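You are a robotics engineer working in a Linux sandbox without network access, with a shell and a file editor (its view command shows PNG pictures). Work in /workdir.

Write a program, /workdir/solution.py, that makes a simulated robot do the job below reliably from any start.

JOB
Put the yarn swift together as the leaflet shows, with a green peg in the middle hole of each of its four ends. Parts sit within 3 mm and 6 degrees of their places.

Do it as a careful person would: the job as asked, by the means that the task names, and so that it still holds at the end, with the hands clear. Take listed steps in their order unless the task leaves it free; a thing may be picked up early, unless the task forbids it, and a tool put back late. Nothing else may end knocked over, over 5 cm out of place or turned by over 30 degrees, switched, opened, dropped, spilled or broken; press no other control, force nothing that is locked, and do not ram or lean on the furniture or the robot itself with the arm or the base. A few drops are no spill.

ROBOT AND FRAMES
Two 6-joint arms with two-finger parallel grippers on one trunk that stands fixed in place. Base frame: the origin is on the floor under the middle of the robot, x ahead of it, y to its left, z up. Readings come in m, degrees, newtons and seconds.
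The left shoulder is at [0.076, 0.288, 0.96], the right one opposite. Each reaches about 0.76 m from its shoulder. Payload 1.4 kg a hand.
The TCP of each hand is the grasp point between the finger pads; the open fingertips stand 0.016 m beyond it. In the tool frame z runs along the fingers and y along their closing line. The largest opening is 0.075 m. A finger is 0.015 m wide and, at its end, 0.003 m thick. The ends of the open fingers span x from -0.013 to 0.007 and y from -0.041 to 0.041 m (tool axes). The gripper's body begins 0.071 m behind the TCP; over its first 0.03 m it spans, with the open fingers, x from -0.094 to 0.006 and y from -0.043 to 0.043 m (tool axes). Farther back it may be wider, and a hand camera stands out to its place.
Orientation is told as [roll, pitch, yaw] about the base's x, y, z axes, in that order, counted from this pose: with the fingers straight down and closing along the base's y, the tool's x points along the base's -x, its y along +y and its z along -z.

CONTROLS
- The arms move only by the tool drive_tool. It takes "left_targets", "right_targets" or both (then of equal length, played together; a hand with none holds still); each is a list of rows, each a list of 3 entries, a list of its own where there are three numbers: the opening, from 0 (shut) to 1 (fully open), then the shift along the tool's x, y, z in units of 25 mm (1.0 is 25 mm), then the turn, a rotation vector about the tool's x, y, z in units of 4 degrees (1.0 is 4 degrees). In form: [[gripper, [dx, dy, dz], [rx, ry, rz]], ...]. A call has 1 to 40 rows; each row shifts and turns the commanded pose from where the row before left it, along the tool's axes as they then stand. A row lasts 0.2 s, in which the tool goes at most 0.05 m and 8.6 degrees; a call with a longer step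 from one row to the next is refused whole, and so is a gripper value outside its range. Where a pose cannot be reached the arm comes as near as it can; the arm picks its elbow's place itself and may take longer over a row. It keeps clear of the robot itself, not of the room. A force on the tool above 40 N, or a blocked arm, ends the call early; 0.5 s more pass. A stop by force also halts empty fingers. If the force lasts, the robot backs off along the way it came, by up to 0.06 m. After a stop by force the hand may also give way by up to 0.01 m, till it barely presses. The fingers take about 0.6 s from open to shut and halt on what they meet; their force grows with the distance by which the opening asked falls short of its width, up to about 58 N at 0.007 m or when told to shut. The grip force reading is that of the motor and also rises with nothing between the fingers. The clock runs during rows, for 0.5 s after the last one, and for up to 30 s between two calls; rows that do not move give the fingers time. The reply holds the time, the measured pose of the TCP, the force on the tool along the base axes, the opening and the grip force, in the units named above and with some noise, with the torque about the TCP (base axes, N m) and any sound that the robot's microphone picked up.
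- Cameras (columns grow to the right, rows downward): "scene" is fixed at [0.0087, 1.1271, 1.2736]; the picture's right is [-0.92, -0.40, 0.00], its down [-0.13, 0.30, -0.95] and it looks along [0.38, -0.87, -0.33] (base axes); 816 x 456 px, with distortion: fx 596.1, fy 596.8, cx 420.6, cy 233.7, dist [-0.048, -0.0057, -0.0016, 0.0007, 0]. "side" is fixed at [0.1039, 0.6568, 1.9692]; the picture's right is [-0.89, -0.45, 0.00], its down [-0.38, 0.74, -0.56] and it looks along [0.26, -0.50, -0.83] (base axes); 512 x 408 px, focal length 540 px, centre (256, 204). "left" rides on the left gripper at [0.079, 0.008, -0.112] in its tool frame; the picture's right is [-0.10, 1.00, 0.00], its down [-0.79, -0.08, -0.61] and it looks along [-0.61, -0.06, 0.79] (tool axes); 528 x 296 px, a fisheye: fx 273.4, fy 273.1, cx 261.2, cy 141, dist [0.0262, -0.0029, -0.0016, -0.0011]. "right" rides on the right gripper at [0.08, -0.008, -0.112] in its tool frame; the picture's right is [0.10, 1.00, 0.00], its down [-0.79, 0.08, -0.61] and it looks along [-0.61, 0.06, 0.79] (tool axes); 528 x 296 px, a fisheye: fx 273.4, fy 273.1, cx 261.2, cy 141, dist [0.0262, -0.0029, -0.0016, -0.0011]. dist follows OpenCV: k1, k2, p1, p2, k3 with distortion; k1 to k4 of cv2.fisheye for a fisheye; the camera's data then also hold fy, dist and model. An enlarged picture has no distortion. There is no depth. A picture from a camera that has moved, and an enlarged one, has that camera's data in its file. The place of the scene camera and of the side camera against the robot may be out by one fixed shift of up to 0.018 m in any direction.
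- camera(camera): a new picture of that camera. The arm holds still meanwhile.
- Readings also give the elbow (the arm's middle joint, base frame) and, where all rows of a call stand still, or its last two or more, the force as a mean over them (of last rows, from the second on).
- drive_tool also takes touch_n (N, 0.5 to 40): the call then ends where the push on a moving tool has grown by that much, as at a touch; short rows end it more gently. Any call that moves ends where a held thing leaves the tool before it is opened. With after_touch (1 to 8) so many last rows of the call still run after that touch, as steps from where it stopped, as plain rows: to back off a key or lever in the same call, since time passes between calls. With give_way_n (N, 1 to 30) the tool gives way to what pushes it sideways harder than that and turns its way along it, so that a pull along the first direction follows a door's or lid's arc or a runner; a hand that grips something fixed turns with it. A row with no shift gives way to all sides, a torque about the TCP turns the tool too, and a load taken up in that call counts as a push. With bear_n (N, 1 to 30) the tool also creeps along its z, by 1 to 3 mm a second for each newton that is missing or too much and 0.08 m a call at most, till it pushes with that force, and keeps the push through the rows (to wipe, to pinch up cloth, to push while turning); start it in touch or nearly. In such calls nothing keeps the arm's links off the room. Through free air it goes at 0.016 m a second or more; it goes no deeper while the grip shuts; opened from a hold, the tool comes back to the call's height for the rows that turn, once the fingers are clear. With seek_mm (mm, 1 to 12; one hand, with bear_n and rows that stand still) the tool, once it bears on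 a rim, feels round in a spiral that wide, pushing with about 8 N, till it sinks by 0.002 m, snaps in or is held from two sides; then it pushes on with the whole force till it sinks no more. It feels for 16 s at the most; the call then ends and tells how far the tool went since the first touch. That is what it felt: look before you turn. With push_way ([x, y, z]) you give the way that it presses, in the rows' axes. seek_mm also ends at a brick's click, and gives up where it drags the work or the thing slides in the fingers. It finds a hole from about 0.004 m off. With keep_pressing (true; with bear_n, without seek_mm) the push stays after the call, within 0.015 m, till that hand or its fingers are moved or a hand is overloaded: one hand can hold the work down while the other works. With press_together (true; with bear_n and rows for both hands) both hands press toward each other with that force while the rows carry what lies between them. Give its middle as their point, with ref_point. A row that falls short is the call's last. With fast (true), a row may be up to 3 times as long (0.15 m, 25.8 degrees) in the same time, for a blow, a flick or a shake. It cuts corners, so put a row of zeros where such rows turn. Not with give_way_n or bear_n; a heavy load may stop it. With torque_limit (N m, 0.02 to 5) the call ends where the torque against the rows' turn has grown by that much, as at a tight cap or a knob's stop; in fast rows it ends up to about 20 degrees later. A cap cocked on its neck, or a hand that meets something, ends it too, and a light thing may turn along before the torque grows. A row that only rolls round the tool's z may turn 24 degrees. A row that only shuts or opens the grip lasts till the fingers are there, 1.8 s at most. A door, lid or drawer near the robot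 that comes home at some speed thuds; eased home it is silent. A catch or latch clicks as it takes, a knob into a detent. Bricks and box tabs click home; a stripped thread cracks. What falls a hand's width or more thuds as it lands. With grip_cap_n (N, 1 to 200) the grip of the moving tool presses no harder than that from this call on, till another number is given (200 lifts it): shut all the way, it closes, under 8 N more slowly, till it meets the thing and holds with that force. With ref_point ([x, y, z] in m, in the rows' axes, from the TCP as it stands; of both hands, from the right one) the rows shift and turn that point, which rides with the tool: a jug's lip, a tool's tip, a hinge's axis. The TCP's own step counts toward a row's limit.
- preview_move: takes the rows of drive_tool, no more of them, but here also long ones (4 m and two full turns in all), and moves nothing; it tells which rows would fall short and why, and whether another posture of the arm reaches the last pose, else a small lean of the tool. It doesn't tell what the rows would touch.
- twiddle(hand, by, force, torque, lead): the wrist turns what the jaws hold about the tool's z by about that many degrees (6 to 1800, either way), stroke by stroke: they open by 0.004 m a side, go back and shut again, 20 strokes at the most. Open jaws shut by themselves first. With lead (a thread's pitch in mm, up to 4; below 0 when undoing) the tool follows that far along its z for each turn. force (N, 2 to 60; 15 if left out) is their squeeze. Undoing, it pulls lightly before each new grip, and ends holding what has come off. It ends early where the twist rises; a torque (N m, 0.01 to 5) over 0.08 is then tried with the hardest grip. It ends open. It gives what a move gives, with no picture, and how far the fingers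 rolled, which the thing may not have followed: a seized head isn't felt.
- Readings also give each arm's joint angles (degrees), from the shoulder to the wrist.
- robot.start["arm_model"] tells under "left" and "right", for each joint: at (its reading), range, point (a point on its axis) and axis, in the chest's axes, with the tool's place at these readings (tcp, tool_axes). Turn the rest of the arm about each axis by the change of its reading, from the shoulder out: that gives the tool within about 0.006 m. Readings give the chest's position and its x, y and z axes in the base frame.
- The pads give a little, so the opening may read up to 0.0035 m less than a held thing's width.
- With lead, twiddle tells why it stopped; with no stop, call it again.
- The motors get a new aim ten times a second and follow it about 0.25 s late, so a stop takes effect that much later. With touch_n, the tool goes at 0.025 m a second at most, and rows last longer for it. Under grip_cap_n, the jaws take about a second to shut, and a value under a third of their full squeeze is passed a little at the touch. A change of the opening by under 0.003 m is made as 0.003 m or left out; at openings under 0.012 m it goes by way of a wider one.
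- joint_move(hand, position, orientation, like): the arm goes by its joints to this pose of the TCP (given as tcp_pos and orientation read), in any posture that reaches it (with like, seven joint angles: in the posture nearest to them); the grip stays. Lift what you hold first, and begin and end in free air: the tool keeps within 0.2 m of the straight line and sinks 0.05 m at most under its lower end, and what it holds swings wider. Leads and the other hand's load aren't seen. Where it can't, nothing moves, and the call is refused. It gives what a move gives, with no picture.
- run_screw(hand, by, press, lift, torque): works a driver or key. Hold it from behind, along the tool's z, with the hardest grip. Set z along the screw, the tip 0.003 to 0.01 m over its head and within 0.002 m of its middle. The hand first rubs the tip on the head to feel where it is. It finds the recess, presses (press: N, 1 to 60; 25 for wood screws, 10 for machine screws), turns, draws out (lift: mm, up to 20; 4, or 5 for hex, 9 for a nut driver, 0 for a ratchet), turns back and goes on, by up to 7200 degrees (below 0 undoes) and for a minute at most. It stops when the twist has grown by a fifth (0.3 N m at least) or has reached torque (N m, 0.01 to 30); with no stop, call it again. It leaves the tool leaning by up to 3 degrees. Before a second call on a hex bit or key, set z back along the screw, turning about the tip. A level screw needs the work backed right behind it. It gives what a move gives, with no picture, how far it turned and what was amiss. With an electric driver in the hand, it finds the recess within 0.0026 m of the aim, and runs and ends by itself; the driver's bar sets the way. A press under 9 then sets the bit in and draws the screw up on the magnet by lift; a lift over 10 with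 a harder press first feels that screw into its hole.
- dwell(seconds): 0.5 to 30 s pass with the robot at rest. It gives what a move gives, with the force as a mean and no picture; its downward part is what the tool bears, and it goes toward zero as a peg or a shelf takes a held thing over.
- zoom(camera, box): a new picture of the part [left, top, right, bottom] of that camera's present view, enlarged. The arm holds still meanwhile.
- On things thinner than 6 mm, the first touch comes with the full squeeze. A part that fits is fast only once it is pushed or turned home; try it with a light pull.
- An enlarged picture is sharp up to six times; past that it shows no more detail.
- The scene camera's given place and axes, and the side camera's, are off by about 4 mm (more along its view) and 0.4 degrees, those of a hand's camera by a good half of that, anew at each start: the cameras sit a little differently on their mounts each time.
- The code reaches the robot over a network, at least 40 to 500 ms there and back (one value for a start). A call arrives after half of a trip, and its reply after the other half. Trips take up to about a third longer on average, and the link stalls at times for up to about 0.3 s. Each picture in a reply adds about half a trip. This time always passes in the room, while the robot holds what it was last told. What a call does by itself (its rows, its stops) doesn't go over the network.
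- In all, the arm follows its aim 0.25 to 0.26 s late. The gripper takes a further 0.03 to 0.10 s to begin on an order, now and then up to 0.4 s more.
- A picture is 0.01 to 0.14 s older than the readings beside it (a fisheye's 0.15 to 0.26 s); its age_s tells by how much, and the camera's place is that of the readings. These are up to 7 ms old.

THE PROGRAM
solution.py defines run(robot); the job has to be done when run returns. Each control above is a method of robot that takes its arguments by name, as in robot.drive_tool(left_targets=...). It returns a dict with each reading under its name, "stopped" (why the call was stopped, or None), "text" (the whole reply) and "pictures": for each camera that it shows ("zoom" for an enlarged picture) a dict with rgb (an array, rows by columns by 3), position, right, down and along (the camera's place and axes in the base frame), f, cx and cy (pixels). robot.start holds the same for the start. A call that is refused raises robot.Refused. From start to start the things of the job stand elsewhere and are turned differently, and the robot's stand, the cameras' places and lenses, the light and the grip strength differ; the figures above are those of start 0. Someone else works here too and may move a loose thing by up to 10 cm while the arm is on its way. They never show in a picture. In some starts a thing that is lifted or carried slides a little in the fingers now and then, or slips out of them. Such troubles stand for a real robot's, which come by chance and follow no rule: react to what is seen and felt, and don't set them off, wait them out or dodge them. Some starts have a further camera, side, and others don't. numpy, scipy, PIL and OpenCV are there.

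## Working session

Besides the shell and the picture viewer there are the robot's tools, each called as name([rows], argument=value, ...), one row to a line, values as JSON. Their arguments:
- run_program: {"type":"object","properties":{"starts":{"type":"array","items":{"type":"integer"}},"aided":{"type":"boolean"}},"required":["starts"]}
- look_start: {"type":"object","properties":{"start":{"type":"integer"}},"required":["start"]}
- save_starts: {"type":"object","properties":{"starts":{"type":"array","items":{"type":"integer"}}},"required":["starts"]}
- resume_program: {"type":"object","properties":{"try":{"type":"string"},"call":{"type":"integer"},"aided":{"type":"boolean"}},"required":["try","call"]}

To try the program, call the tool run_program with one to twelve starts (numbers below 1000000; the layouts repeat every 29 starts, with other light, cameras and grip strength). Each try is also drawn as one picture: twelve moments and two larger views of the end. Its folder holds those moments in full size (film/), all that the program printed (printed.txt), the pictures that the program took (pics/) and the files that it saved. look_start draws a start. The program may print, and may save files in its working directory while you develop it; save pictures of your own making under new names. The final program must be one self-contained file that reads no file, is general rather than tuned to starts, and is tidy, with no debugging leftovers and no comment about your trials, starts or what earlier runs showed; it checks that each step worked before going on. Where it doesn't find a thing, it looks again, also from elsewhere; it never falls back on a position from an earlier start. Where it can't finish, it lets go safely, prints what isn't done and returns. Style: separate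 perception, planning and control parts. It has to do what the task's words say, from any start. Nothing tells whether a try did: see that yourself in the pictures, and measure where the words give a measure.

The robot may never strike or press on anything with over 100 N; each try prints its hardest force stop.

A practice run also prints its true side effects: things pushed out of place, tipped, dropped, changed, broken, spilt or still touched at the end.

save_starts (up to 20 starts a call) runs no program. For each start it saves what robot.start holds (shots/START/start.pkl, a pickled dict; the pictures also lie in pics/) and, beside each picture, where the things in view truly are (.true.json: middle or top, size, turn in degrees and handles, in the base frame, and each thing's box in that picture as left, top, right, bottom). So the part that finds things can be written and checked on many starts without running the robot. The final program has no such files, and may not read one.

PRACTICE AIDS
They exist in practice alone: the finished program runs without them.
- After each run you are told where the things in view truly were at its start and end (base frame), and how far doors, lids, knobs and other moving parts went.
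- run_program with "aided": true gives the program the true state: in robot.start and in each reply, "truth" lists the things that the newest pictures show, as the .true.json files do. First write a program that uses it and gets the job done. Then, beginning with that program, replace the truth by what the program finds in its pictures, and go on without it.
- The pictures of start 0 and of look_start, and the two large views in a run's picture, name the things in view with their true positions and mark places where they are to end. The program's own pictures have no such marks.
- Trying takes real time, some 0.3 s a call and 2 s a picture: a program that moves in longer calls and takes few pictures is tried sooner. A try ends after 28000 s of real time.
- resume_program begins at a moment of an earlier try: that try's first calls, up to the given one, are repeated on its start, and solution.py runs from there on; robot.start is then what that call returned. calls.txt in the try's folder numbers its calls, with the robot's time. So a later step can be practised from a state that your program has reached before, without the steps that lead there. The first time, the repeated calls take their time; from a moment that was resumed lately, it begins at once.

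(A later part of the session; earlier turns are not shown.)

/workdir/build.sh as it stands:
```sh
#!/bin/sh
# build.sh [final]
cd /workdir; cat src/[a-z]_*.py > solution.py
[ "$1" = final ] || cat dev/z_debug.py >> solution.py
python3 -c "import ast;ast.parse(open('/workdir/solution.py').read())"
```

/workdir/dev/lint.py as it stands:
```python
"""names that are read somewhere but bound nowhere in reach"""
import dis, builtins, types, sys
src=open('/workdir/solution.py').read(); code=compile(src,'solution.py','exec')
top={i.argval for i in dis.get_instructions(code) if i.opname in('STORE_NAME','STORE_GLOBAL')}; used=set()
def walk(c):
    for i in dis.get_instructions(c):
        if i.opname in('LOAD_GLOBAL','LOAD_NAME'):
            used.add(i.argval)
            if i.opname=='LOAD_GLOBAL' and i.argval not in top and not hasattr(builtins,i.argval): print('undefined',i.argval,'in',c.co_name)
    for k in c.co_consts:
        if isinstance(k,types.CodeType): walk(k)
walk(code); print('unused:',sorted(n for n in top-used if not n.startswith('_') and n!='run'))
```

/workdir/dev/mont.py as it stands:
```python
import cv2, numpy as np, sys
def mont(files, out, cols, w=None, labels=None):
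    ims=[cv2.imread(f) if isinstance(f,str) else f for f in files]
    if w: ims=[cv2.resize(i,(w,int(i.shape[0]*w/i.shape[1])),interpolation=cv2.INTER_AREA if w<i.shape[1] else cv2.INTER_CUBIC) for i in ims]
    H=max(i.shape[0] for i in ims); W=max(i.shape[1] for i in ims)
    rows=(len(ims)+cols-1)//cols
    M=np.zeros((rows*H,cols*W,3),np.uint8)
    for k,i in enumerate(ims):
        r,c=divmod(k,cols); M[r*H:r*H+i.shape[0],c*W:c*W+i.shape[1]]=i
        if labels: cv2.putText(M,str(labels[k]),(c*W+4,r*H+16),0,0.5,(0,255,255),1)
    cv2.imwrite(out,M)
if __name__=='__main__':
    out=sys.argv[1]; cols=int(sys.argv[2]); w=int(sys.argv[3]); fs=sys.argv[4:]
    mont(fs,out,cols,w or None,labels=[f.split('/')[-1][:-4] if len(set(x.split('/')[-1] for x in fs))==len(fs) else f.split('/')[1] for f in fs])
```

```bash
cd /workdir; sed -n 1,260p src/e_job.py
```

```text
SURVEY_POINTS = [(0.47, 0.3), (0.5, 0.08), (0.64, 0.3), (0.38, 0.26), (0.62, 0.05), (0.7, 0.4), (0.38, 0.0)]


class Unfinished(Exception):
    """The job cannot be taken any further."""


@dataclass
class Load:
    """What the working hand holds."""
    name: str
    plan: Transfer
    pose: np.ndarray    # in the tool frame
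    origin: np.ndarray  # the tool's pose when it took the part


class Workplace:
    """The two hands, what they know of the table, and their ways of moving and looking about."""

    def __init__(self, robot):
        self.hands = {side: Hand(robot, side) for side in SIDES}
        self.arms = [hand.arm for hand in self.hands.values()]
        self.scene = Scene()
        self.reckoning = Reckoning(self.arms, self.scene)
        self.hand = None    # the hand at work; the other one waits aside
        self.load = None
        self.lost = {}      # where things were last known to be before they went missing

    def travel(self, goal):
        hand, load, points = self.hand, self.load, np.zeros((0, 3))
        if load:
            points = carry(load.pose, self.scene.things[load.name].shape.edges["point"][::3])
        hand.move(*plan_route(hand.arm, hand.pose, goal, hand.opening, points, self.scene.obstacles(load and load.name)))

    def park(self):
        if self.hand:
            self.travel(level(0.24, 0.34 * SIDES[self.hand.side], TABLE + 0.28) @ pointing(10))
        self.hand = None

    def use(self, side):
        if self.hand is not self.hands[side]:
            self.park()
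            self.hand = self.hands[side]
        return self.hand

    def look(self, view=WIDE_VIEW, unsure=(), missing=(), swift_lost=False):
        """Takes a picture, updates the scene and the arms' models; returns the names seen."""
        scene, hand, load = self.scene, self.hand, self.load
        picture = hand.picture(self.reckoning, view)
        if load:
            shape = scene.things[load.name].shape
            doubt = spread((0.4, 1), 0.5, (0.7, 1.5), 0.7 if shape.boxes else 0.01)
            scene.things[load.name] = Item(shape, picture.tool @ load.pose, doubt, True, inverse(load.pose)[:3, 3])
        sighting = Sighting(picture, scene)
        if swift_lost:
            sighting.find_swift()
        new = [name for name in missing if sighting.discover(name)]
        scene.things.update(sighting.items)
        guesses = {name: scene.expected(name) for name, item in scene.things.items() if name in new or item.held
                   or name not in BOARDS and picture.remoteness(item.place) < max(0.55, 1.2 * item.remoteness)}
        for name in unsure:
            guess = scene.expected(name)
            guesses[name] = replace(guess, spread=spread(3, 3, 3, 3 if guess.shape.boxes else 0.01))
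        for name in [*new, *unsure]:
            if name not in scene.built:
                self.reckoning.forget(name)
        sighting.confirm(guesses, unsure)
        self.reckoning.learn(hand.arm, hand.read, sighting.picture.tool, sighting.items, guesses)
        motion = hand.pose @ inverse(sighting.picture.tool)
        scene.update({name: item.moved(motion) for name, item in sighting.items.items()}, unsure)
        if load and load.name in sighting.items:
            load.pose = inverse(hand.pose) @ scene.things[load.name].pose
        return set(sighting.items)

    def missing(self):
        return [name for name in SHAPES if name not in self.scene.things]

    def survey(self, least=0):
        """Looks the table over with both hands until every thing is found."""
        views = itertools.product((0, 35, -35), SURVEY_POINTS, ("right", "left"))
        for count, (swing, (x, y), side) in enumerate(views):
            if count >= least and not self.missing():
                return
            hand = self.use(side)
            self.travel(overview(hand.arm, (x, y * SIDES[side]), swing))
            self.look(missing=self.missing())
        raise Unfinished("could not find the " + ", ".join(self.missing()))

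    def lose(self, name, place):
        self.scene.built.pop(name, None)
        self.scene.things.pop(name)
        self.lost[name] = place

    def search(self, name):
        """Looks for a thing that is no longer where it was: nearby first, then all over."""
        for swing in (0, 40, -40):
            self.travel(overview(self.hand.arm, self.lost[name], swing))
            if name in self.look(missing=[name]):
                return
        self.survey()

    def views_of_swift(self, unsure=()):
        """Looks at the swift from side after side, even if it was shifted or its arms have spun; yields the names seen."""
        scene = self.scene
        wanted = [name for name in (*FEET, *ARMS) if name in scene.built and name not in unsure]
        for swing in (0, 35, -35, 65, -65):
            self.travel(overview(self.hand.arm, scene.swift[:3, 3], swing))
            for swift_lost in (False, True):
                before = scene.swift, scene.spin
                seen = self.look(unsure=unsure, swift_lost=swift_lost)
                if wanted[-1] in seen and len(seen & set(wanted)) >= min(2, len(wanted)):
                    yield seen
                    break
                scene.swift, scene.spin = before
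                scene.arrange(scene.built)

    def search_swift(self):
        if not any(self.views_of_swift()):
            raise Unfinished("could not find the swift")


# ======================================================================================
# The job
# ======================================================================================

@dataclass(eq=False)
class Step:
    """A part and where it belongs."""
    name: str
    place: np.ndarray   # the part's final pose, in the frame of its host
    host: str           # the part that it goes into; None for the swift's axis or the table
    gate: float         # its height over that place where it meets the pin or the hole


@dataclass
class Misfit:
    """How a part stands to its seat."""
    height: float
    miss: np.ndarray    # of its leading end from the seat's axis, along the room's x and y
    lean: float
    twist: float

    @classmethod
    def of(cls, item, seat):
        local = inverse(seat) @ item.pose
        end = carry(local, (0, 0, -TENON_LENGTH * (item.shape is PEG))) * (1, 1, 0)
        return cls(local[2, 3], (seat[:3, :3] @ end)[:2], lean_of(local),
                   abs(wrap(yaw_of(local), 180)) if item.shape.boxes else 0.0)


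class Builder(Workplace):
    """Takes the parts one by one and fits them."""

    def seat(self, step):
        """The part's place on its host as that was last seen."""
        return (self.scene.things[step.host].pose if step.host else self.scene.swift) @ step.place

    @staticmethod
    def hosts(step):
        """The parts that show where the seat is."""
        return {step.host} if step.host else set(FEET)

    def level_seat(self, step, turned=0.0):
        """The part's place with the swift at rest, and its arms turned on by this much."""
        swift = self.scene.swift
        rest = self.scene.place_of(step.host) if step.host else swift
        return swift @ turn("z", turned) @ inverse(swift) @ rest @ step.place

    def seats(self, step):
        """Where the hand has to bring the part: a peg also turns the arms back square."""
        return [self.level_seat(step, turned) for turned in (0.0, -self.scene.spin)[:1 + (step.name in PEGS)]]

    def tool_at(self, seat, height):
        """The tool pose that holds the load this high over the seat."""
        return seat @ turn("z", self.load.plan.seat_spin) @ shift(z=height) @ inverse(self.load.pose)

    # ---- taking and letting go

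    def reach_for(self, name, plan):
        """Brings the open fingers round the part, looking before every step."""
        hand, grip, things = self.use(plan.side), plan.grip, self.scene.things
        things[name] = replace(things[name], pose=things[name].pose @ turn("z", plan.spin))
        clear = grip.depth + 0.012
        hand.set_opening(grip.opening)
        self.travel(raised(things[name].pose @ grip.tool, clear + 0.04))
        for count in range(14):
            if name not in self.look():
                hand.move(raised(hand.pose, clear))
                self.lose(name, things[name].place)
                raise Mishap(f"the {name} is not where it was")
            grasp = things[name].pose @ grip.tool
            off = (hand.pose - grasp)[:3, 3]
            aside, angle = np.hypot(*off[:2]), apart(hand.pose, grasp)[1]
            if np.linalg.norm(off) < 0.0018 + 0.0001 * count and angle < 2:
                return
            if aside > 0.015 and off[2] < clear - 0.005:
                hand.nudge(raised(hand.pose, clear - off[2]))
            lined_up = off[2] < clear + 0.01 and aside < 0.0045 and angle < 4
            hand.nudge(raised(grasp, 0.0 if lined_up else clear))
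        raise Mishap(f"the hand did not get to the {name}")

    def take(self, name, plan, lift):
        self.reach_for(name, plan)
        hand, things = self.hand, self.scene.things
        load = Load(name, plan, inverse(hand.pose) @ things[name].pose, hand.pose)
        hand.set_opening(0.0)
        if abs(hand.opening - plan.grip.width) > 0.005:
            hand.set_opening(plan.grip.opening)
            raise Mishap(f"the fingers did not close on the {name}")
        self.load = load
        if things[name].shape is SEATED_PEG:
            things[name] = replace(things[name], shape=PEG)
        if lift:
            hand.move(raised(hand.pose, 0.04), pace=0.008)
        self.watch_load()
        offset = carry(load.pose, plan.grip.tool[:3, 3])[1]
        hand.recentre(offset)
        load.pose = shift(y=-offset) @ load.pose

    def holds(self):
        return self.hand.opening > self.load.plan.grip.width - 0.008

    def watch_load(self, view=WIDE_VIEW):
        """Looks at the held part and what is around it; returns the names seen."""
        seen = self.holds() and (self.look(view) or set())
        if not seen or self.load.name not in seen:
            raise Mishap(f"the {self.load.name} has slipped")
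        return seen

    def let_go(self):
        hand, name, grip, things = self.hand, self.load.name, self.load.plan.grip, self.scene.things
        shape = things[name].shape
        things[name] = Item(SEATED_PEG if shape is PEG else shape, hand.pose @ self.load.pose)
        self.load = None
        hand.set_opening(grip.opening)
        hand.move(raised(hand.pose, grip.depth + 0.04), pace=0.012)

    # ---- fitting

    def measure(self, step, close=True):
        """The held part's misfit, from one picture that shows both the part and its seat."""
        view = WIDE_VIEW
        if close and step.name in PEGS:
            around = carry(self.seat(step), corners((-0.04, -0.04, 0), (0.04, 0.04, 0)))
            view = self.hand.view_of(np.r_[around, carry(self.hand.pose @ self.load.pose, [(0, 0, PEG_LENGTH + 0.005)])])
        for view in (view, WIDE_VIEW):
            if self.watch_load(view) & self.hosts(step):
                return Misfit.of(self.scene.things[step.name], self.seat(step))
        raise SwiftLost("the swift is not where it was")

    def approach(self, step):
        """Brings the held part near its seat, to where the camera has a free view of the pin or hole."""
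        load, scene = self.load, self.scene
        shape = scene.things[step.name].shape
        load.plan.seat_spin = best_spin(self.hand.arm, self.seats(step), load.plan.grip, grips_for(shape)[1],
                                        scene.besides(step.name))[1]
        if step.name in PEGS:
            self.travel(self.tool_at(self.level_seat(step), step.gate + PEG_LENGTH + 0.015))
            return self.measure(step, close=False)
        poses = [self.tool_at(self.seat(step), step.gate + 0.025) @ shift(y=aside)
```

```bash
cd /workdir; sed -n 260,510p src/e_job.py; cat dev/z_debug.py
```

```text
        poses = [self.tool_at(self.seat(step), step.gate + 0.025) @ shift(y=aside)
                 for aside in ((0.04, -0.04) if step.gate else (0.0,))]
        self.travel(max(poses, key=lambda pose: min(self.hand.arm.margin(pose), 1000 * nearest_gap(
            carry(pose @ load.pose, shape.edges["point"]), scene.besides(step.name, *BOARDS, *scene.built)))))
        return self.measure(step)

    def hover(self, step, aim, misfit):
        """Brings the held part to rest just over its gate, with its leading end at the aim."""
        for count in range(20):
            height = misfit.height - step.gate
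            off = np.linalg.norm(misfit.miss - aim)
            if 0.0015 < height < 0.007 and off < 0.0006 + 0.0001 * count and max(misfit.lean, misfit.twist) < 1.5:
                return
            goal = max(0.0045, 0.25 * height, min(0.012, 0.5 * off))
            self.hand.nudge(shift(*aim) @ self.tool_at(self.level_seat(step), step.gate + goal), pace=0.013)
            misfit = self.measure(step)
        raise Mishap(f"the hand did not come to rest over the {step.name}'s place")

    def dive(self, step, aim):
        """Lowers the hovering part and coaxes it down the bevel; returns how it stands then."""
        push, goal, touching, stalled, last = aim, -0.004, False, 0, np.inf
        for _ in range(8):
            self.hand.nudge(shift(*push) @ self.tool_at(self.seat(step), step.gate + goal), pace=0.015, touching=touching)
            if stalled:
                self.hand.stir(0.001 + 0.0015 * stalled)
            misfit = self.measure(step)
            height, off = misfit.height - step.gate, misfit.miss - aim
            touching, on_flat = height < 0.0012, height > -0.0005
            stalled, last = (stalled + 1) * (touching and height > last - 0.0003), height
            if height < -0.0055 or on_flat and (stalled or np.linalg.norm(off) > 0.002) or stalled > 2:
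                break
            push, goal = (push - off, height - 0.005) if touching else (aim, -0.004)
        return misfit

    def thread(self, step, misfit):
        """Gets the held part started on the pin or in its hole."""
        aim = np.zeros(2)
        for _ in range(10):
            self.hover(step, aim, misfit)
            misfit = self.dive(step, aim)
            height, off = misfit.height - step.gate, np.linalg.norm(misfit.miss)
            if height < -0.0055:
                return
            if -0.0005 < height < 0.0012:   # on the flat, so it is farther off than the bevel is wide
                aim = 0.7 * aim - 0.6 * unit(misfit.miss) * max(0.0, PIN_BEVEL + 0.0005 - off)
            self.hand.nudge(raised(self.hand.pose, 0.009 - min(height, 0.0)), touching=height < 0.0012)
            misfit = self.measure(step)
        raise Unfinished(f"the {step.name} would not go in")

    def sink(self, step):
        """Lowers the held part the rest of the way along the pin and presses it home."""
        height = Misfit.of(self.scene.things[step.name], self.seat(step)).height
        for _ in range(8):
            self.hand.nudge(self.tool_at(self.seat(step), max(height - 0.022, -0.003)), touching=True)
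            if height < 0.019:
                self.hand.press(self.seat(step)[:3, 3], 3.5)
            height = self.measure(step).height
            if height < 0.002:
                return

    def plug_in(self, step):
        """Lowers a peg into its hole by small steps, and turns the arms square with it.

        An arm tips at a light touch; if it sprang back from far down, it would shake the other pegs out.
        """
        scene, stalls = self.scene, 0
        for count in range(80):
            misfit = self.measure(step)
            above = Misfit.of(scene.things[step.name], self.level_seat(step)).height
            gap, tipped = misfit.height - step.gate, misfit.height - above
            if misfit.height < 0.0022 and tipped < 0.0007 and abs(scene.spin) < 1.5:
                return
            lined_up = np.linalg.norm(misfit.miss) < (0.0007 + 0.00002 * count if gap > 0.0005 else 0.0015)
            stalls = (stalls + 1) * (tipped > 0.0009 and misfit.height > 0.0022)
            if gap > 0.0035 or gap > -0.0004 and not (lined_up and misfit.lean < 2):
                goal = step.gate + max(0.002, 0.25 * gap)
            elif stalls:
                goal = above if tipped < 0.002 else misfit.height - 0.0008
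            elif gap > -0.002:
                goal = min(above, step.gate) - 0.0011
            else:
                goal = max(0.001, above - 0.003)
            wiggle = (-1)**stalls * min(0.0005 * max(stalls - 1, 0), 0.002)
            seat = self.level_seat(step, -np.clip(scene.spin, -5, 5) * (gap < -0.006)) @ shift(wiggle)
            self.hand.nudge(self.tool_at(seat, goal), pace=0.013 if gap > 0.0035 else 0.003)
        raise Unfinished(f"the {step.name} would not go in")

    def set_down(self, seat):
        """Sets the held part on the table."""
        self.travel(self.tool_at(seat, 0.03))
        for _ in range(6):
            self.watch_load()
            height = self.scene.things[self.load.name].place[2] - seat[2, 3]
            if height < 0.0015:
                return
            self.hand.nudge(self.tool_at(seat, 0.004 if height > 0.015 else -0.003))

    def deliver(self, step):
        """Fits the held part, lets go of it and checks that it sits."""
        scene, name = self.scene, step.name
        if not step.gate:
            self.set_down(self.seat(step))
        else:
            misfit = None if self.is_started(step) else self.approach(step)
            if name in PEGS:
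                self.plug_in(step)
            else:
                if misfit:
                    self.thread(step, misfit)
                self.sink(step)
        self.let_go()
        if not step.gate:
            if name not in self.look(unsure=[name]):
                self.lose(name, scene.things[name].place)
            return
        scene.built[name] = scene.built.get(step.host, np.eye(4)) @ step.place
        self.inspect([step])

    def is_started(self, step):
        """Whether the part is on the pin or in its hole."""
        misfit = Misfit.of(self.scene.things[step.name], self.seat(step))
        return misfit.height < step.gate - 0.004 and misfit.height > -0.004 and np.linalg.norm(misfit.miss) < 0.005

    def sits(self, step):
        misfit = Misfit.of(self.scene.things[step.name], self.seat(step))
        if not step.gate:
            return abs(misfit.height) < 0.004 and np.linalg.norm(misfit.miss) < 0.01 and misfit.lean < 3
        return abs(misfit.height) < 0.0025 and np.linalg.norm(misfit.miss) < 0.003 and misfit.lean < 4.5

    def inspect(self, steps):
        """Looks at parts that should be in place, and strikes off those that are not."""
        scene, names, astray = self.scene, [step.name for step in steps], {}

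        def unproven(steps, seen):
            shown = [step for step in steps if step.name in seen and seen & self.hosts(step) - {step.name}]
            astray.update({step.name: scene.things[step.name] for step in shown})
            return [step for step in steps if step not in shown or not self.sits(step)]

        steps = unproven(steps, self.look(unsure=names))
        if steps:
            self.hand.wait(3.0)
            for seen in itertools.islice(self.views_of_swift(unsure=names), 3):
                steps = unproven(steps, seen)
                if not steps:
                    break
        for step in steps:
            self.lose(step.name, scene.things[step.name].place)
            if step.name in astray:
                scene.things[step.name] = astray[step.name]

    def recover(self):
        """After a mishap: notes a part that has left the fingers, and gets the hand clear."""
        hand, load = self.hand, self.load
        if load and not self.holds():
            self.load = None
            self.lose(load.name, (hand.pose @ load.pose)[:3, 3])
            hand.set_opening(load.plan.grip.opening)
        hand.move(raised(hand.pose, max(0.0, TABLE + 0.16 - hand.pose[2, 3])), pace=0.012)

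    def perform(self, step):
        """Goes on with a part from however things stand, until it is in its place."""
        name, scene, swift_lost = step.name, self.scene, False
        for _ in range(10):
            try:
                if swift_lost:
                    self.search_swift()
                    swift_lost = False
                if not self.load:
                    if name in self.missing():
                        self.search(name)
                    if name in scene.built or not step.gate and self.sits(step):
                        return
                    plan = plan_transfer(self.arms, scene.things[name], self.seats(step), scene.besides(name))
                    if plan is None:
                        raise Unfinished(f"the {name} is out of reach")
                    self.take(name, plan, lift=not self.is_started(step))
                self.deliver(step)
            except Mishap as mishap:
                print(f"Trying again: {mishap}.")
                swift_lost |= isinstance(mishap, SwiftLost)
                self.recover()
        raise Unfinished(f"the {name} does not sit in its place")

    # ---- the leaflet's steps

    def peg_steps(self):
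        """The pegs, nearest first, each with a hole, farthest from their board first."""
        scene, things = self.scene, self.scene.things
        rack = np.mean([things[name].place for name in PEGS], axis=0)
        holes = [(arm, shift(way * PEG_HOLE, 0, BAR_HEIGHT / 2)) for arm in ARMS for way in (-1, 1)]
        holes.sort(key=lambda hole: -np.linalg.norm((scene.place_of(hole[0]) @ hole[1])[:3, 3] - rack))
        pegs = sorted(PEGS, key=lambda name: np.linalg.norm(things[name].place - scene.swift[:3, 3]))
        return [Step(name, hole, arm, TENON_LENGTH) for name, (arm, hole) in zip(pegs, holes)]

    def set_base(self):
        scene = self.scene
        scene.swift = plan_site(self.arms, scene)
        self.perform(Step("base", np.eye(4), None, 0.0))
        base = scene.things["base"]
        scene.swift = level(*base.place[:2], TABLE + BAR_HEIGHT / 2, yaw_of(base.pose))
        scene.built["base"] = np.eye(4)

    def build(self):
        scene = self.scene
        if not scene.built:
            for side in SIDES:
                self.use(side)
            self.survey(least=4)
            self.set_base()
        self.perform(Step("cross foot", turn("z", 90), None, PIN_TOP))
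        self.perform(Step("disc", shift(z=DISC_SEAT), None, PIN_TOP - BAR_HEIGHT / 2))
        self.perform(Step("lower arm", shift(z=ARM_SEAT), None, PIN_TOP - ARM_SEAT + BAR_HEIGHT / 2))
        self.perform(Step("upper arm", turn("z", 90), "lower arm", PIN_TOP - ARM_SEAT))
        steps = self.steps = getattr(self, "steps", None) or self.peg_steps()
        for _ in range(6):
            for step in steps:
                self.perform(step)
            self.travel(overview(self.hand.arm, scene.swift[:3, 3]))
            self.inspect(steps)
            if abs(scene.spin) > 3:
                scene.built.pop(steps[-1].name, None)
            if all(name in scene.built for name in PEGS):
                return
        raise Unfinished("the pegs do not stay in their places")

    def withdraw(self):
        """Puts back whatever the hand still holds, and parks it."""
        if self.load:
            self.travel(raised(self.load.origin, 0.03))
            self.hand.nudge(self.load.origin)
            self.let_go()
        self.park()


def run(robot):
    builder = Builder(robot)
    try:
        builder.build()
        print("The yarn swift is together.")
    except (Unfinished, Mishap, robot.Refused) as reason:
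        print(f"Not finished: {reason}.")
    try:
        builder.withdraw()
    except (Mishap, robot.Refused) as reason:
        print(f"The hands are not parked: {reason}.")


# ---- development tracing (not part of the final program)
import pickle as _pickle, time as _time, traceback as _tb, io as _io, base64 as _b64, zlib as _zl
_LOG = open("trace.txt", "w")
_REC, _LOOKS = [], {}
_STATE = dict(call=0, t=0.0, last={})
def _p(*a): print(*a, file=_LOG, flush=True)
def _f(v, n=1): return "[" + " ".join(f"{x:.{n}f}" for x in np.ravel(v)) + "]"
def _d(a, b):
    e = untwist(inverse(a) @ b); return _f(e[:3] * 1000) + _f(np.degrees(e[3:]))
class _Robot:
    def __init__(self, robot): self._r, self.start, self.Refused = robot, robot.start, robot.Refused
    def __getattr__(self, name):
        def call(**kw):
            r = getattr(self._r, name)(**kw)
            _STATE["call"] += 1; _STATE["t"] = r.get("time_s", _STATE["t"]); _STATE["last"] = r
            keep = {k: v for k, v in r.items() if k not in ("pictures", "text", "arm_model")}
            keep["pictures"] = {c: {k: v for k, v in p.items() if k != "rgb"} for c, p in (r.get("pictures") or {}).items()}
            _REC.append((name, kw, keep))
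            for line in r.get("text", "").splitlines():
                if "sound" in line or "heard" in line or "stopped" in line or "short" in line: _p("   !!", _STATE["call"], line[:200])
            return r
        return call
def _dumps(obj):
    names = {id(v): k for k, v in globals().items() if isinstance(v, Shape) or isinstance(v, type) and v.__module__ == Shape.__module__}
    class P(_pickle.Pickler):
        def persistent_id(s, o): return "robot" if isinstance(o, _Robot) else names.get(id(o))
    f = _io.BytesIO(); P(f, 4).dump(obj); return _zl.compress(f.getvalue())
def _loads(blob, robot):
    class U(_pickle.Unpickler):
        def persistent_load(s, k): return robot if k == "robot" else globals()[k]
    return U(_io.BytesIO(_zl.decompress(blob))).load()
def _wrap(cls, name, before=None, after=None):
    inner = getattr(cls, name)
    def outer(self, *a, **k):
        if before: before(self, *a, **k)
        out = inner(self, *a, **k)
        if after: after(self, out, *a, **k)
        return out
    setattr(cls, name, outer)
_SHORT = {"one board": "B1", "other board": "B2", "base": "ba", "cross foot": "ft", "lower arm": "lo", "upper arm": "up", "disc": "di",
          "first peg": "p1", "second peg": "p2", "third peg": "p3", "fourth peg": "p4"}
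_TRUE = {"base": "swift base", "cross foot": "dark cross foot", "disc": "bearing disc", "lower arm": "swift arm", "upper arm": "swift arm"}
def _off(name, item):
    c = [t["centre"][:2] for t in _STATE["last"].get("truth") or [] if t["name"].endswith(_TRUE.get(name) or ("yarn peg" if "peg" in name else "board"))]
    return min((item.place[:2] - np.array(x) for x in c), key=np.linalg.norm) * 1000 if c else None
def _mis(self, step):
    m = Misfit.of(self.scene.things[step.name], self.seat(step))
    return f"h{1000 * m.height:.1f} m{_f(1000 * (turn('z', 180 - yaw_of(self.hand.pose))[:2, :2] @ m.miss))} l{m.lean:.1f} t{m.twist:.1f}"
def _looked(self, seen, *a, **k):
    th, step = self.scene.things, _STATE.get("step")
    s = " ".join(f"{_SHORT.get(n, n)}{min(99, th[n].support * 100):.0f}" for n in th if n in seen)
    offs = [o for o in (_off(n, th[n]) for n in seen) if o is not None]
    if offs: s += " W" + _f(np.median(offs, axis=0), 0)
    if step and step.name in seen and self.scene.swift is not None:
        if self.load or k.get("unsure"): s += " " + _mis(self, step)
        if self.load and step.name in PEGS: s += f" above{1000 * Misfit.of(th[step.name], self.level_seat(step)).height:.1f}"
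        if self.load and apart(self.load.pose, inverse(self.load.plan.grip.tool))[1] > 2.5: s += " hand" + _d(inverse(self.load.plan.grip.tool), self.load.pose)
        if not self.load and not k.get("unsure") and "plan" in _STATE: s += " grasp" + _d(th[step.name].pose, self.hand.pose @ inverse(_STATE["plan"].grip.tool))
    if "lower arm" in self.scene.built and abs(self.scene.spin) > 1: s += f" spin{self.scene.spin:.1f}"
    if k.get("swift_lost"): s += " SWIFT" + _f(self.scene.swift[:2, 3], 3) + f"y{yaw_of(self.scene.swift):.0f}"
    if k.get("missing"):
        s += "\n      " + " ".join(f"{_SHORT[n]}{_f(th[n].place, 3)}y{yaw_of(th[n].pose):.0f}l{lean_of(th[n].pose):.1f}" for n in k["missing"] if n in th)
    _p(f"  #{_STATE['call']} {self.hand.side[0]} {s}")
def _looking(self, *a, **k): _LOOKS[_STATE["call"] + 1] = _dumps((self, a, k, _STATE.get("step")))
_wrap(Workplace, "look", before=_looking, after=_looked)
def _taking(self, name, plan, *a, **k):
    _STATE["plan"] = plan
    _p(f"TAKE {name} #{_STATE['call']} t={_STATE['t']} {plan.side} tilt {lean_of(plan.grip.tool):.0f} x{plan.grip.tool[0,3]*1000:.0f} spins {plan.spin} {plan.seat_spin} cost {plan.cost:.0f} at {_f(self.scene.things[name].place, 3)}")
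_wrap(Builder, "take", before=_taking)
def _performing(self, step):
    _STATE.update(step=step); _STATE.pop("plan", None)
    if step.name not in self.scene.built:
        _LOOKS[-_STATE["call"]] = _dumps((self, (), {}, step))
        _p(f"STEP {step.name} #{_STATE['call']} seat {_f(self.seat(step)[:3,3],3)} yaw {yaw_of(self.seat(step)):.0f} errors", *[_f(a.errors[:6]) + _f(a.errors[9:12], 0) for a in self.arms])
_wrap(Builder, "perform", before=_performing)
for _n in ("search", "search_swift", "survey", "dive", "sink", "plug_in", "let_go", "recover", "lose"):
    _wrap(Builder, _n, before=lambda self, *a, _n=_n, **k: _p("   >", _n, *[_f(1000 * x) if isinstance(x, np.ndarray) else x for x in a if not isinstance(x, Step)]))
_wrap(Hand, "stir", after=lambda self, out, r: _p(f"    stir {1000 * r:.1f}"))
_wrap(Hand, "press", after=lambda self, out, point, force: _p(f"    press {force:.0f}"))
_wrap(Hand, "nudge", after=lambda self, out, *a, **k: _p(f"     nudge err{_f((self.pose - a[0])[:3, 3] * 1000)} lag{_f(self.lag[:3] * 1000)} F{_f(_STATE['last'][self.side + '_force'], 0)} w{self.opening*1000:.1f}"))
_wrap(Hand, "set_opening", after=lambda self, out, o: _p(f"     jaw {o*1000:.0f} -> {self.opening*1000:.1f}"))
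def print(*a, _print=print, **k):
    _print(*a, **k)
    if "file" not in k: _p("SAID", *a)
_run, _RESUME = run, None
def run(robot):
    t0 = _time.time(); wrapped = _Robot(robot)
    if _RESUME:
        state = _loads(_b64.b64decode(_RESUME), wrapped)[0]
        Builder.__init__ = lambda self, robot: vars(self).update(vars(state))
        for h in state.hands.values(): vars(h).setdefault("trail", np.zeros(6))
    try: _run(wrapped)
    except Exception:
        _p(_tb.format_exc()); raise
    finally:
        _p(f"END real {_time.time() - t0:.0f}s cpu {_time.process_time():.0f}s calls {_STATE['call']}")
        _pickle.dump(dict(start=robot.start, calls=_REC, looks=_LOOKS), open("rec.pkl", "wb"))
```

```bash
cd /workdir; cat dev/resume.py; cat dev/tr.sh; cat dev/sm.py; grep -n "STEP\|SAID" runs/027_start10/trace.txt | cut -c1-150
```

```text
"""resume.py RUNFOLDER CALL : builds solution.py so that it goes on from the state after that call of the run (a step's start, or the call before a look)"""
import sys, pickle, base64, subprocess
L=pickle.load(open(f'/workdir/runs/{sys.argv[1]}/rec.pkl','rb'))['looks']; n=int(sys.argv[2])
subprocess.run('/workdir/build.sh')
open('/workdir/solution.py','a').write('_RESUME = %r\n'%base64.b64encode(L[-n] if -n in L else L[n+1]).decode())
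#!/bin/sh
# tr.sh START [from-pattern] : newest trace of a start
f=$(ls -d /workdir/runs/*_start$1 | tail -1)/trace.txt
sed -n "/${2:-.}/,\$p" $f | grep -v -E "^ +(nudge|jaw)" | cut -c1-${3:-150}
"""sm.py RUN [starts] : one line per step"""
import sys,glob,re
for f in sorted(glob.glob(f'/workdir/runs/{sys.argv[1]}_start*/trace.txt'),key=lambda f:int(re.search(r'start(\d+)',f)[1])):
    s=re.search(r'start(\d+)',f)[1]
    if sys.argv[2:] and s not in sys.argv[2:]: continue
    out=f'== {s}:'; cur=None; W=[]
    for l in open(f):
        if l.startswith('STEP'): m=re.match(r'STEP (.*) #(\d+)',l); out+=' | '+(m[1][:2]+m[1].split()[-1][0] if ' ' in m[1] else m[1][:2])+'#'+m[2]+' '
        elif l.startswith('TAKE'): m=re.search(r'(left|right) tilt (\d+).*cost (\d+)',l); out+=m[1][0].upper()+m[2]+(f'c{m[3]}' if int(m[3])>15 else '')
        elif '> dive' in l: out+='d'
        elif 'stir' in l: out+='s'
        elif l.startswith('SAID'): out+=' <'+l[5:].strip().replace('Trying again: ','')[:60]+'> '
        elif '> lose' in l: out+=' LOSE '
        elif '> search_swift' in l: out+=' SS '
        elif '> survey' in l and '|' in out: out+=' SURVEY '
        elif l.startswith('END') or 'Error' in l: out+=' '+l.strip()
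        m=re.search(r'W\[(\S+) (\S+)\]',l)
        if m: W.append(max(abs(float(m[1])),abs(float(m[2]))))
    print(out[:900],'Wmax',max(W[4:] or [0]))
28:STEP base #39 seat [0.352 -0.063 0.749] yaw 82 errors [-0.3 -0.2 -0.1 1.1 3.2 0.7][3 -3 -1] [0.1 0.3 0.0 -2.3 -1.1 2.6][-6 3 -1]
29:STEP cross foot #39 seat [0.352 -0.063 0.749] yaw 172 errors [-0.3 -0.2 -0.1 1.1 3.2 0.7][3 -3 -1] [0.1 0.3 0.0 -2.3 -1.1 2.6][-6 3 -1]
57:STEP disc #67 seat [0.349 -0.064 0.764] yaw 82 errors [-0.4 0.4 0.4 0.6 3.5 0.9][4 -3 3] [0.3 0.4 0.2 -2.5 -1.0 2.8][-7 1 -0]
88:STEP lower arm #98 seat [0.348 -0.064 0.779] yaw 82 errors [-0.5 0.3 0.4 0.5 3.4 0.8][4 -3 3] [0.4 0.3 -0.0 -2.2 -1.3 2.5][-7 0 -1]
116:STEP upper arm #126 seat [0.349 -0.062 0.780] yaw 173 errors [-0.6 0.2 0.5 0.5 3.6 1.0][3 -4 2] [0.4 0.3 -0.0 -2.2 -1.2 2.6][-7 0 -1]
149:STEP first peg #158 seat [0.362 0.040 0.788] yaw 83 errors [-0.6 0.3 0.6 0.4 3.5 0.9][3 -4 2] [0.4 0.3 0.0 -2.3 -1.2 2.6][-7 0 -1]
205:STEP third peg #213 seat [0.244 -0.051 0.789] yaw 173 errors [-0.5 0.3 0.6 0.4 3.5 1.0][2 -4 2] [0.4 0.4 -0.1 -2.2 -1.3 2.6][-6 -0 -0]
210:SAID Trying again: the third peg is not where it was.
241:STEP second peg #246 seat [0.453 -0.077 0.787] yaw 173 errors [-0.5 0.3 0.6 0.4 3.5 1.0][2 -4 2] [0.4 0.3 -0.0 -2.2 -1.3 2.6][-7 -0 -0]
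276:STEP fourth peg #280 seat [0.336 -0.168 0.788] yaw 83 errors [-0.6 0.3 0.6 0.4 3.5 1.0][2 -4 2] [0.4 0.3 -0.0 -2.1 -1.3 2.6][-6 0 -0]
281:SAID Trying again: the fourth peg is not where it was.
438:SAID Not finished: could not find the fourth peg.
```

```bash
cd /workdir; cat dev/relook.py; cat dev/x3.py; cat dev/x_base.py; cat dev/common.py | head -80
```

```text
"""relook.py RUN call[:fit] ... : repeats these looks with the present source from the recorded state; overlays them"""
from common import *
def folder_of(a): return a if os.path.isdir(a) else sorted(glob.glob(f'/workdir/runs/*_start{a}'))[-1]
class Run:
    def __init__(s,folder):
        s.folder=folder; D=pickle.load(open(folder+'/rec.pkl','rb')); s.start,s.calls,s.looks=D['start'],D['calls'],D['looks']
        files=sorted(glob.glob(folder+'/pics/*_zoom.png'),key=lambda f:int(os.path.basename(f).split('_')[0]))
        s.files=dict(zip([n+1 for n,c in enumerate(s.calls) if c[0]=='zoom'],files))
    def zoom(s,**k):
        r=dict(s.calls[s.n-1][2]); r['pictures']={'zoom':dict(r['pictures']['zoom'],rgb=cv2.imread(s.files[s.n])[...,::-1])}; return r
    def builder(s,n):
        import io,zlib
        s.n=n
        class U(pickle.Unpickler):
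            def persistent_load(u,k): return s if k=='robot' else globals()[k]
        b,a,k,step=U(io.BytesIO(zlib.decompress(s.looks[n]))).load()
        return b,dict(args=a,kw=k,step=step)
    def look(s,n,**over):
        """(builder, seen, fits, picture)"""
        b,L=s.builder(n); G=fit.__globals__; inner=G['fit']; fits=[]; pics=[]
        def spy(picture,items,others=()):
            r=inner(picture,items,others); fits.append((picture,items,others,r)); return r
        G['fit']=spy; take=b.hand.picture; b.hand.picture=lambda *a:(pics.append(take(*a)),pics[0])[1]
        try: seen=b.look(*L['args'],**{**L['kw'],**over})
        finally: G['fit']=inner
        return b,seen,fits,pics[0].moved(b.hand.pose@inverse(pics[0].tool))
    def truth(s,n): return s.calls[n-1][2].get('truth') or []
if __name__=='__main__':
    ims=[]; R=None
    for a in sys.argv[1:]:
        if a.startswith('s') or a.startswith('runs'): R=Run(folder_of(a[1:] if a[0]=='s' else a)); continue
        n=int(a.split(':')[0]); b,seen,fits,q=R.look(n)
        print(n,sorted(seen),len(fits),' | '.join(' '.join('%.2f/%d'%(i.support,i.seen) for i in f[3][1]) for f in fits[-6:]))
        if ':' in a:
            p,items,others,(q,res)=fits[int(a.split(':')[1])]; im=overlay(q,res,others,S=1)
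        else: im=overlay(q,[b.scene.things[k] for k in seen],[v for k,v in b.scene.things.items() if k not in seen and v.shape is not BOARD],S=1)
        cv2.putText(im,a,(5,18),0,0.6,(0,255,0),2); ims.append(im)
    mont(ims,'/workdir/dev/m1.png',min(3,len(ims)))
def experiment(b):
    for side in SIDES: b.use(side)
    for side in ("right","left"):
        hand=b.use(side)
        for x,y in [(0.45,0.3),(0.36,0.28),(0.58,0.32),(0.72,0.4),(0.6,0.05),(0.45,0.03),(0.33,0.03)]:
            b.travel(overview(hand.arm,(x,y*SIDES[side])))
            _LOOKS[_STATE["call"]+1]=_dumps((b,(),{},None))
            hand.picture(b.reckoning,WIDE_VIEW)
Builder.build=experiment
def show(tag):
    r=_STATE["last"]; T=r.get("truth") or []
    b=[t for t in T if t['name'].endswith('base')]
    if not b: return _p(tag,'no base')
    o=np.array(b[0]['centre']); arms=[t for t in T if t['name'].endswith('swift arm')]
    pegs=[t for t in T if 'yarn peg' in t['name'] and np.linalg.norm((t['centre']-o)[:2])<0.2]
    pegs.sort(key=lambda t:np.arctan2(*(t['centre']-o)[1::-1]))
    _p('X',_STATE['call'],tag,r.get('time_s') or '','b%d,%d'%tuple(np.round(o[:2]*1000)),' '.join('a%d/%d/%d'%(round(t['centre'][2]*1000)-779,t['yaw'],min(t['tilt'],180-t['tilt'])) for t in arms),
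       ' '.join('p%d/%d/%d'%(round(t['centre'][2]*1000)-822,t['yaw'],t['tilt']) for t in pegs),*[s[0]+_f(r[s+'_force'],0) for s in SIDES if s+'_force' in r])
def watch(b,tag,n=3):
    for k in range(n): b.hand.wait(0.5); show(tag)
Builder.withdraw=lambda self: None
import sys, pickle, time, glob, os
sys.path.insert(0,'/workdir/dev')
from mont import mont
for _f in sorted(glob.glob('/workdir/src/[a-z]_*.py')):
    exec(compile(open(_f).read(), _f, 'exec'))
np.set_printoptions(precision=2, suppress=True, linewidth=170)
def rpose(r,h): return rigid(Rotation.from_euler('xyz', r[h+'_orientation'], degrees=True).as_matrix() @ FINGERS_DOWN, r[h+'_tcp_pos'])
def overlay(pic, items, others=(), S=1.5, gain=170):
    im=cv2.resize(np.clip(pic.rgb[...,::-1]*gain,0,255).astype(np.uint8),None,fx=S,fy=S,interpolation=cv2.INTER_CUBIC)
    for k,it in enumerate(items):
        e,o=visible_edges(pic,it,list(items)+list(others))
        if not len(e): continue
        f=match_edges(pic,it.pose,e,o,2.0); P=carry(it.pose,e['point']); miss=edge_equations(pic,P,f)[0]
        for u,g in zip(pic.project(P)[0],f.valid&(abs(miss)<1.2)):
            cv2.circle(im,tuple(((u+0.5)*S-0.5).round().astype(int)),1,(255,255,0) if g else (0,0,255),-1)
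        cv2.putText(im,'%.2f/%d'%(it.support,it.seen),(5,40+18*k),0,0.5,(0,255,255),1)
    return im
```

```bash
cd /workdir; cp -r src bak/src_6; python3 dev/resume.py 027_start10 158; python3 dev/lint.py; sed -n 205,215p runs/027_start10/trace.txt | cut -c1-170;  sed -n 276,290p runs/027_start10/trace.txt | cut -c1-170
```

```text
unused: []
STEP third peg #213 seat [0.244 -0.051 0.789] yaw 173 errors [-0.5 0.3 0.6 0.4 3.5 1.0][2 -4 2] [0.4 0.4 -0.1 -2.2 -1.3 2.6][-6 -0 -0]
TAKE third peg #213 t=324.6 right tilt 10 x0 spins 0 240 cost 0 at [0.418 -0.346 0.764]
     jaw 40 -> 40.0
  #216 r p299 p499 W[0 -3]
   > lose third peg [418.5 -346.3 764.0]
SAID Trying again: the third peg is not where it was.
   > recover
   > search third peg
  #220 r p299 p499 p398 W[0 -3] grasp[1.6 21.8 221.3][-0.4 -10.6 -7.0]
      p3[0.319 -0.355 0.764]y-0l0.5
TAKE third peg #220 t=336.4 right tilt 10 x0 spins 345 240 cost 0 at [0.319 -0.355 0.764]
STEP fourth peg #280 seat [0.336 -0.168 0.788] yaw 83 errors [-0.6 0.3 0.6 0.4 3.5 1.0][2 -4 2] [0.4 0.3 -0.0 -2.1 -1.3 2.6][-6 0 -0]
TAKE fourth peg #280 t=412.9 right tilt 20 x0 spins 345 300 cost 0 at [0.428 -0.445 0.764]
     jaw 40 -> 39.8
  #283 r 
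   > lose fourth peg [427.9 -445.2 764.1]
SAID Trying again: the fourth peg is not where it was.
   > recover
   > search fourth peg
  #287 r p496 W[0 -4] grasp[0.1 48.3 219.8][0.7 -0.1 -21.2]
      p4[0.328 -0.456 0.764]y0l0.6
TAKE fourth peg #287 t=424.1 right tilt 10 x0 spins 330 300 cost 0 at [0.328 -0.456 0.764]
     jaw 40 -> 39.8
  #290 r p499 W[0 -4] grasp[-2.4 0.3 104.6][-0.1 -0.5 0.1]
     nudge err[1.0 -0.5 -0.0] lag[1.7 -1.6 -2.3] F[0 1 1] w39.8
  #292 r p496 W[0 -4] grasp[1.0 -1.0 62.1][0.2 -0.0 -0.0]
```

resume_program(try="027_start10", call=158, aided=true)

```text
start 10: the program ran to its end; ended at 512 s after 180 calls; force stops 0; side effects: none; picture: runs/033_start10/film.png
truly, at the start (base frame, m): swift base middle [0.35, -0.062, 0.77], turned -98.0 degrees; dark cross foot middle [0.388, 0.149, 0.763], turned 1.0 degrees; bearing disc middle [0.538, -0.352, 0.752], turned 51.0 degrees; swift arm middle [0.387, 0.229, 0.763], turned 1.0 degrees; swift arm middle [0.386, 0.309, 0.763], turned 1.0 degrees; green yarn peg middle [0.32, -0.353, 0.798], turned -85.0 degrees; green yarn peg middle [0.329, -0.452, 0.798], turned -85.0 degrees; green yarn peg middle [0.419, -0.344, 0.798], turned -85.0 degrees; green yarn peg middle [0.428, -0.443, 0.798], turned -85.0 degrees; swift bar board middle [0.387, 0.229, 0.747], turned -89.0 degrees; closet door middle [0.277, -0.816, 1.056], slid to 0.88 (shut 0.0, open 0.88); swift peg board middle [0.425, -0.404, 0.752], turned -85.0 degrees
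truly, at the end (base frame, m): swift base middle [0.35, -0.062, 0.77], turned -98.0 degrees; dark cross foot middle [0.35, -0.062, 0.749], turned -8.0 degrees; bearing disc middle [0.35, -0.061, 0.764], turned 118.0 degrees; swift arm middle [0.35, -0.062, 0.779], turned -97.0 degrees; swift arm middle [0.35, -0.062, 0.779], turned -7.0 degrees; green yarn peg middle [0.336, -0.166, 0.822], turned -48.0 degrees; green yarn peg middle [0.246, -0.049, 0.822], turned 2.0 degrees; green yarn peg middle [0.363, 0.043, 0.822], turned -34.0 degrees; green yarn peg middle [0.454, -0.074, 0.822], turned -34.0 degrees; swift bar board middle [0.387, 0.229, 0.747], turned -89.0 degrees; swift peg board middle [0.423, -0.403, 0.752], turned -85.0 degrees
truly, parts that move: closet door slides from 0 (shut) to 880 (open) mm: 880 at the start, 880 to 880 on the way, 880 at the end
Trying again: the third peg is not where it was.
Trying again: the fourth peg is not where it was.
The yarn swift is together.
```

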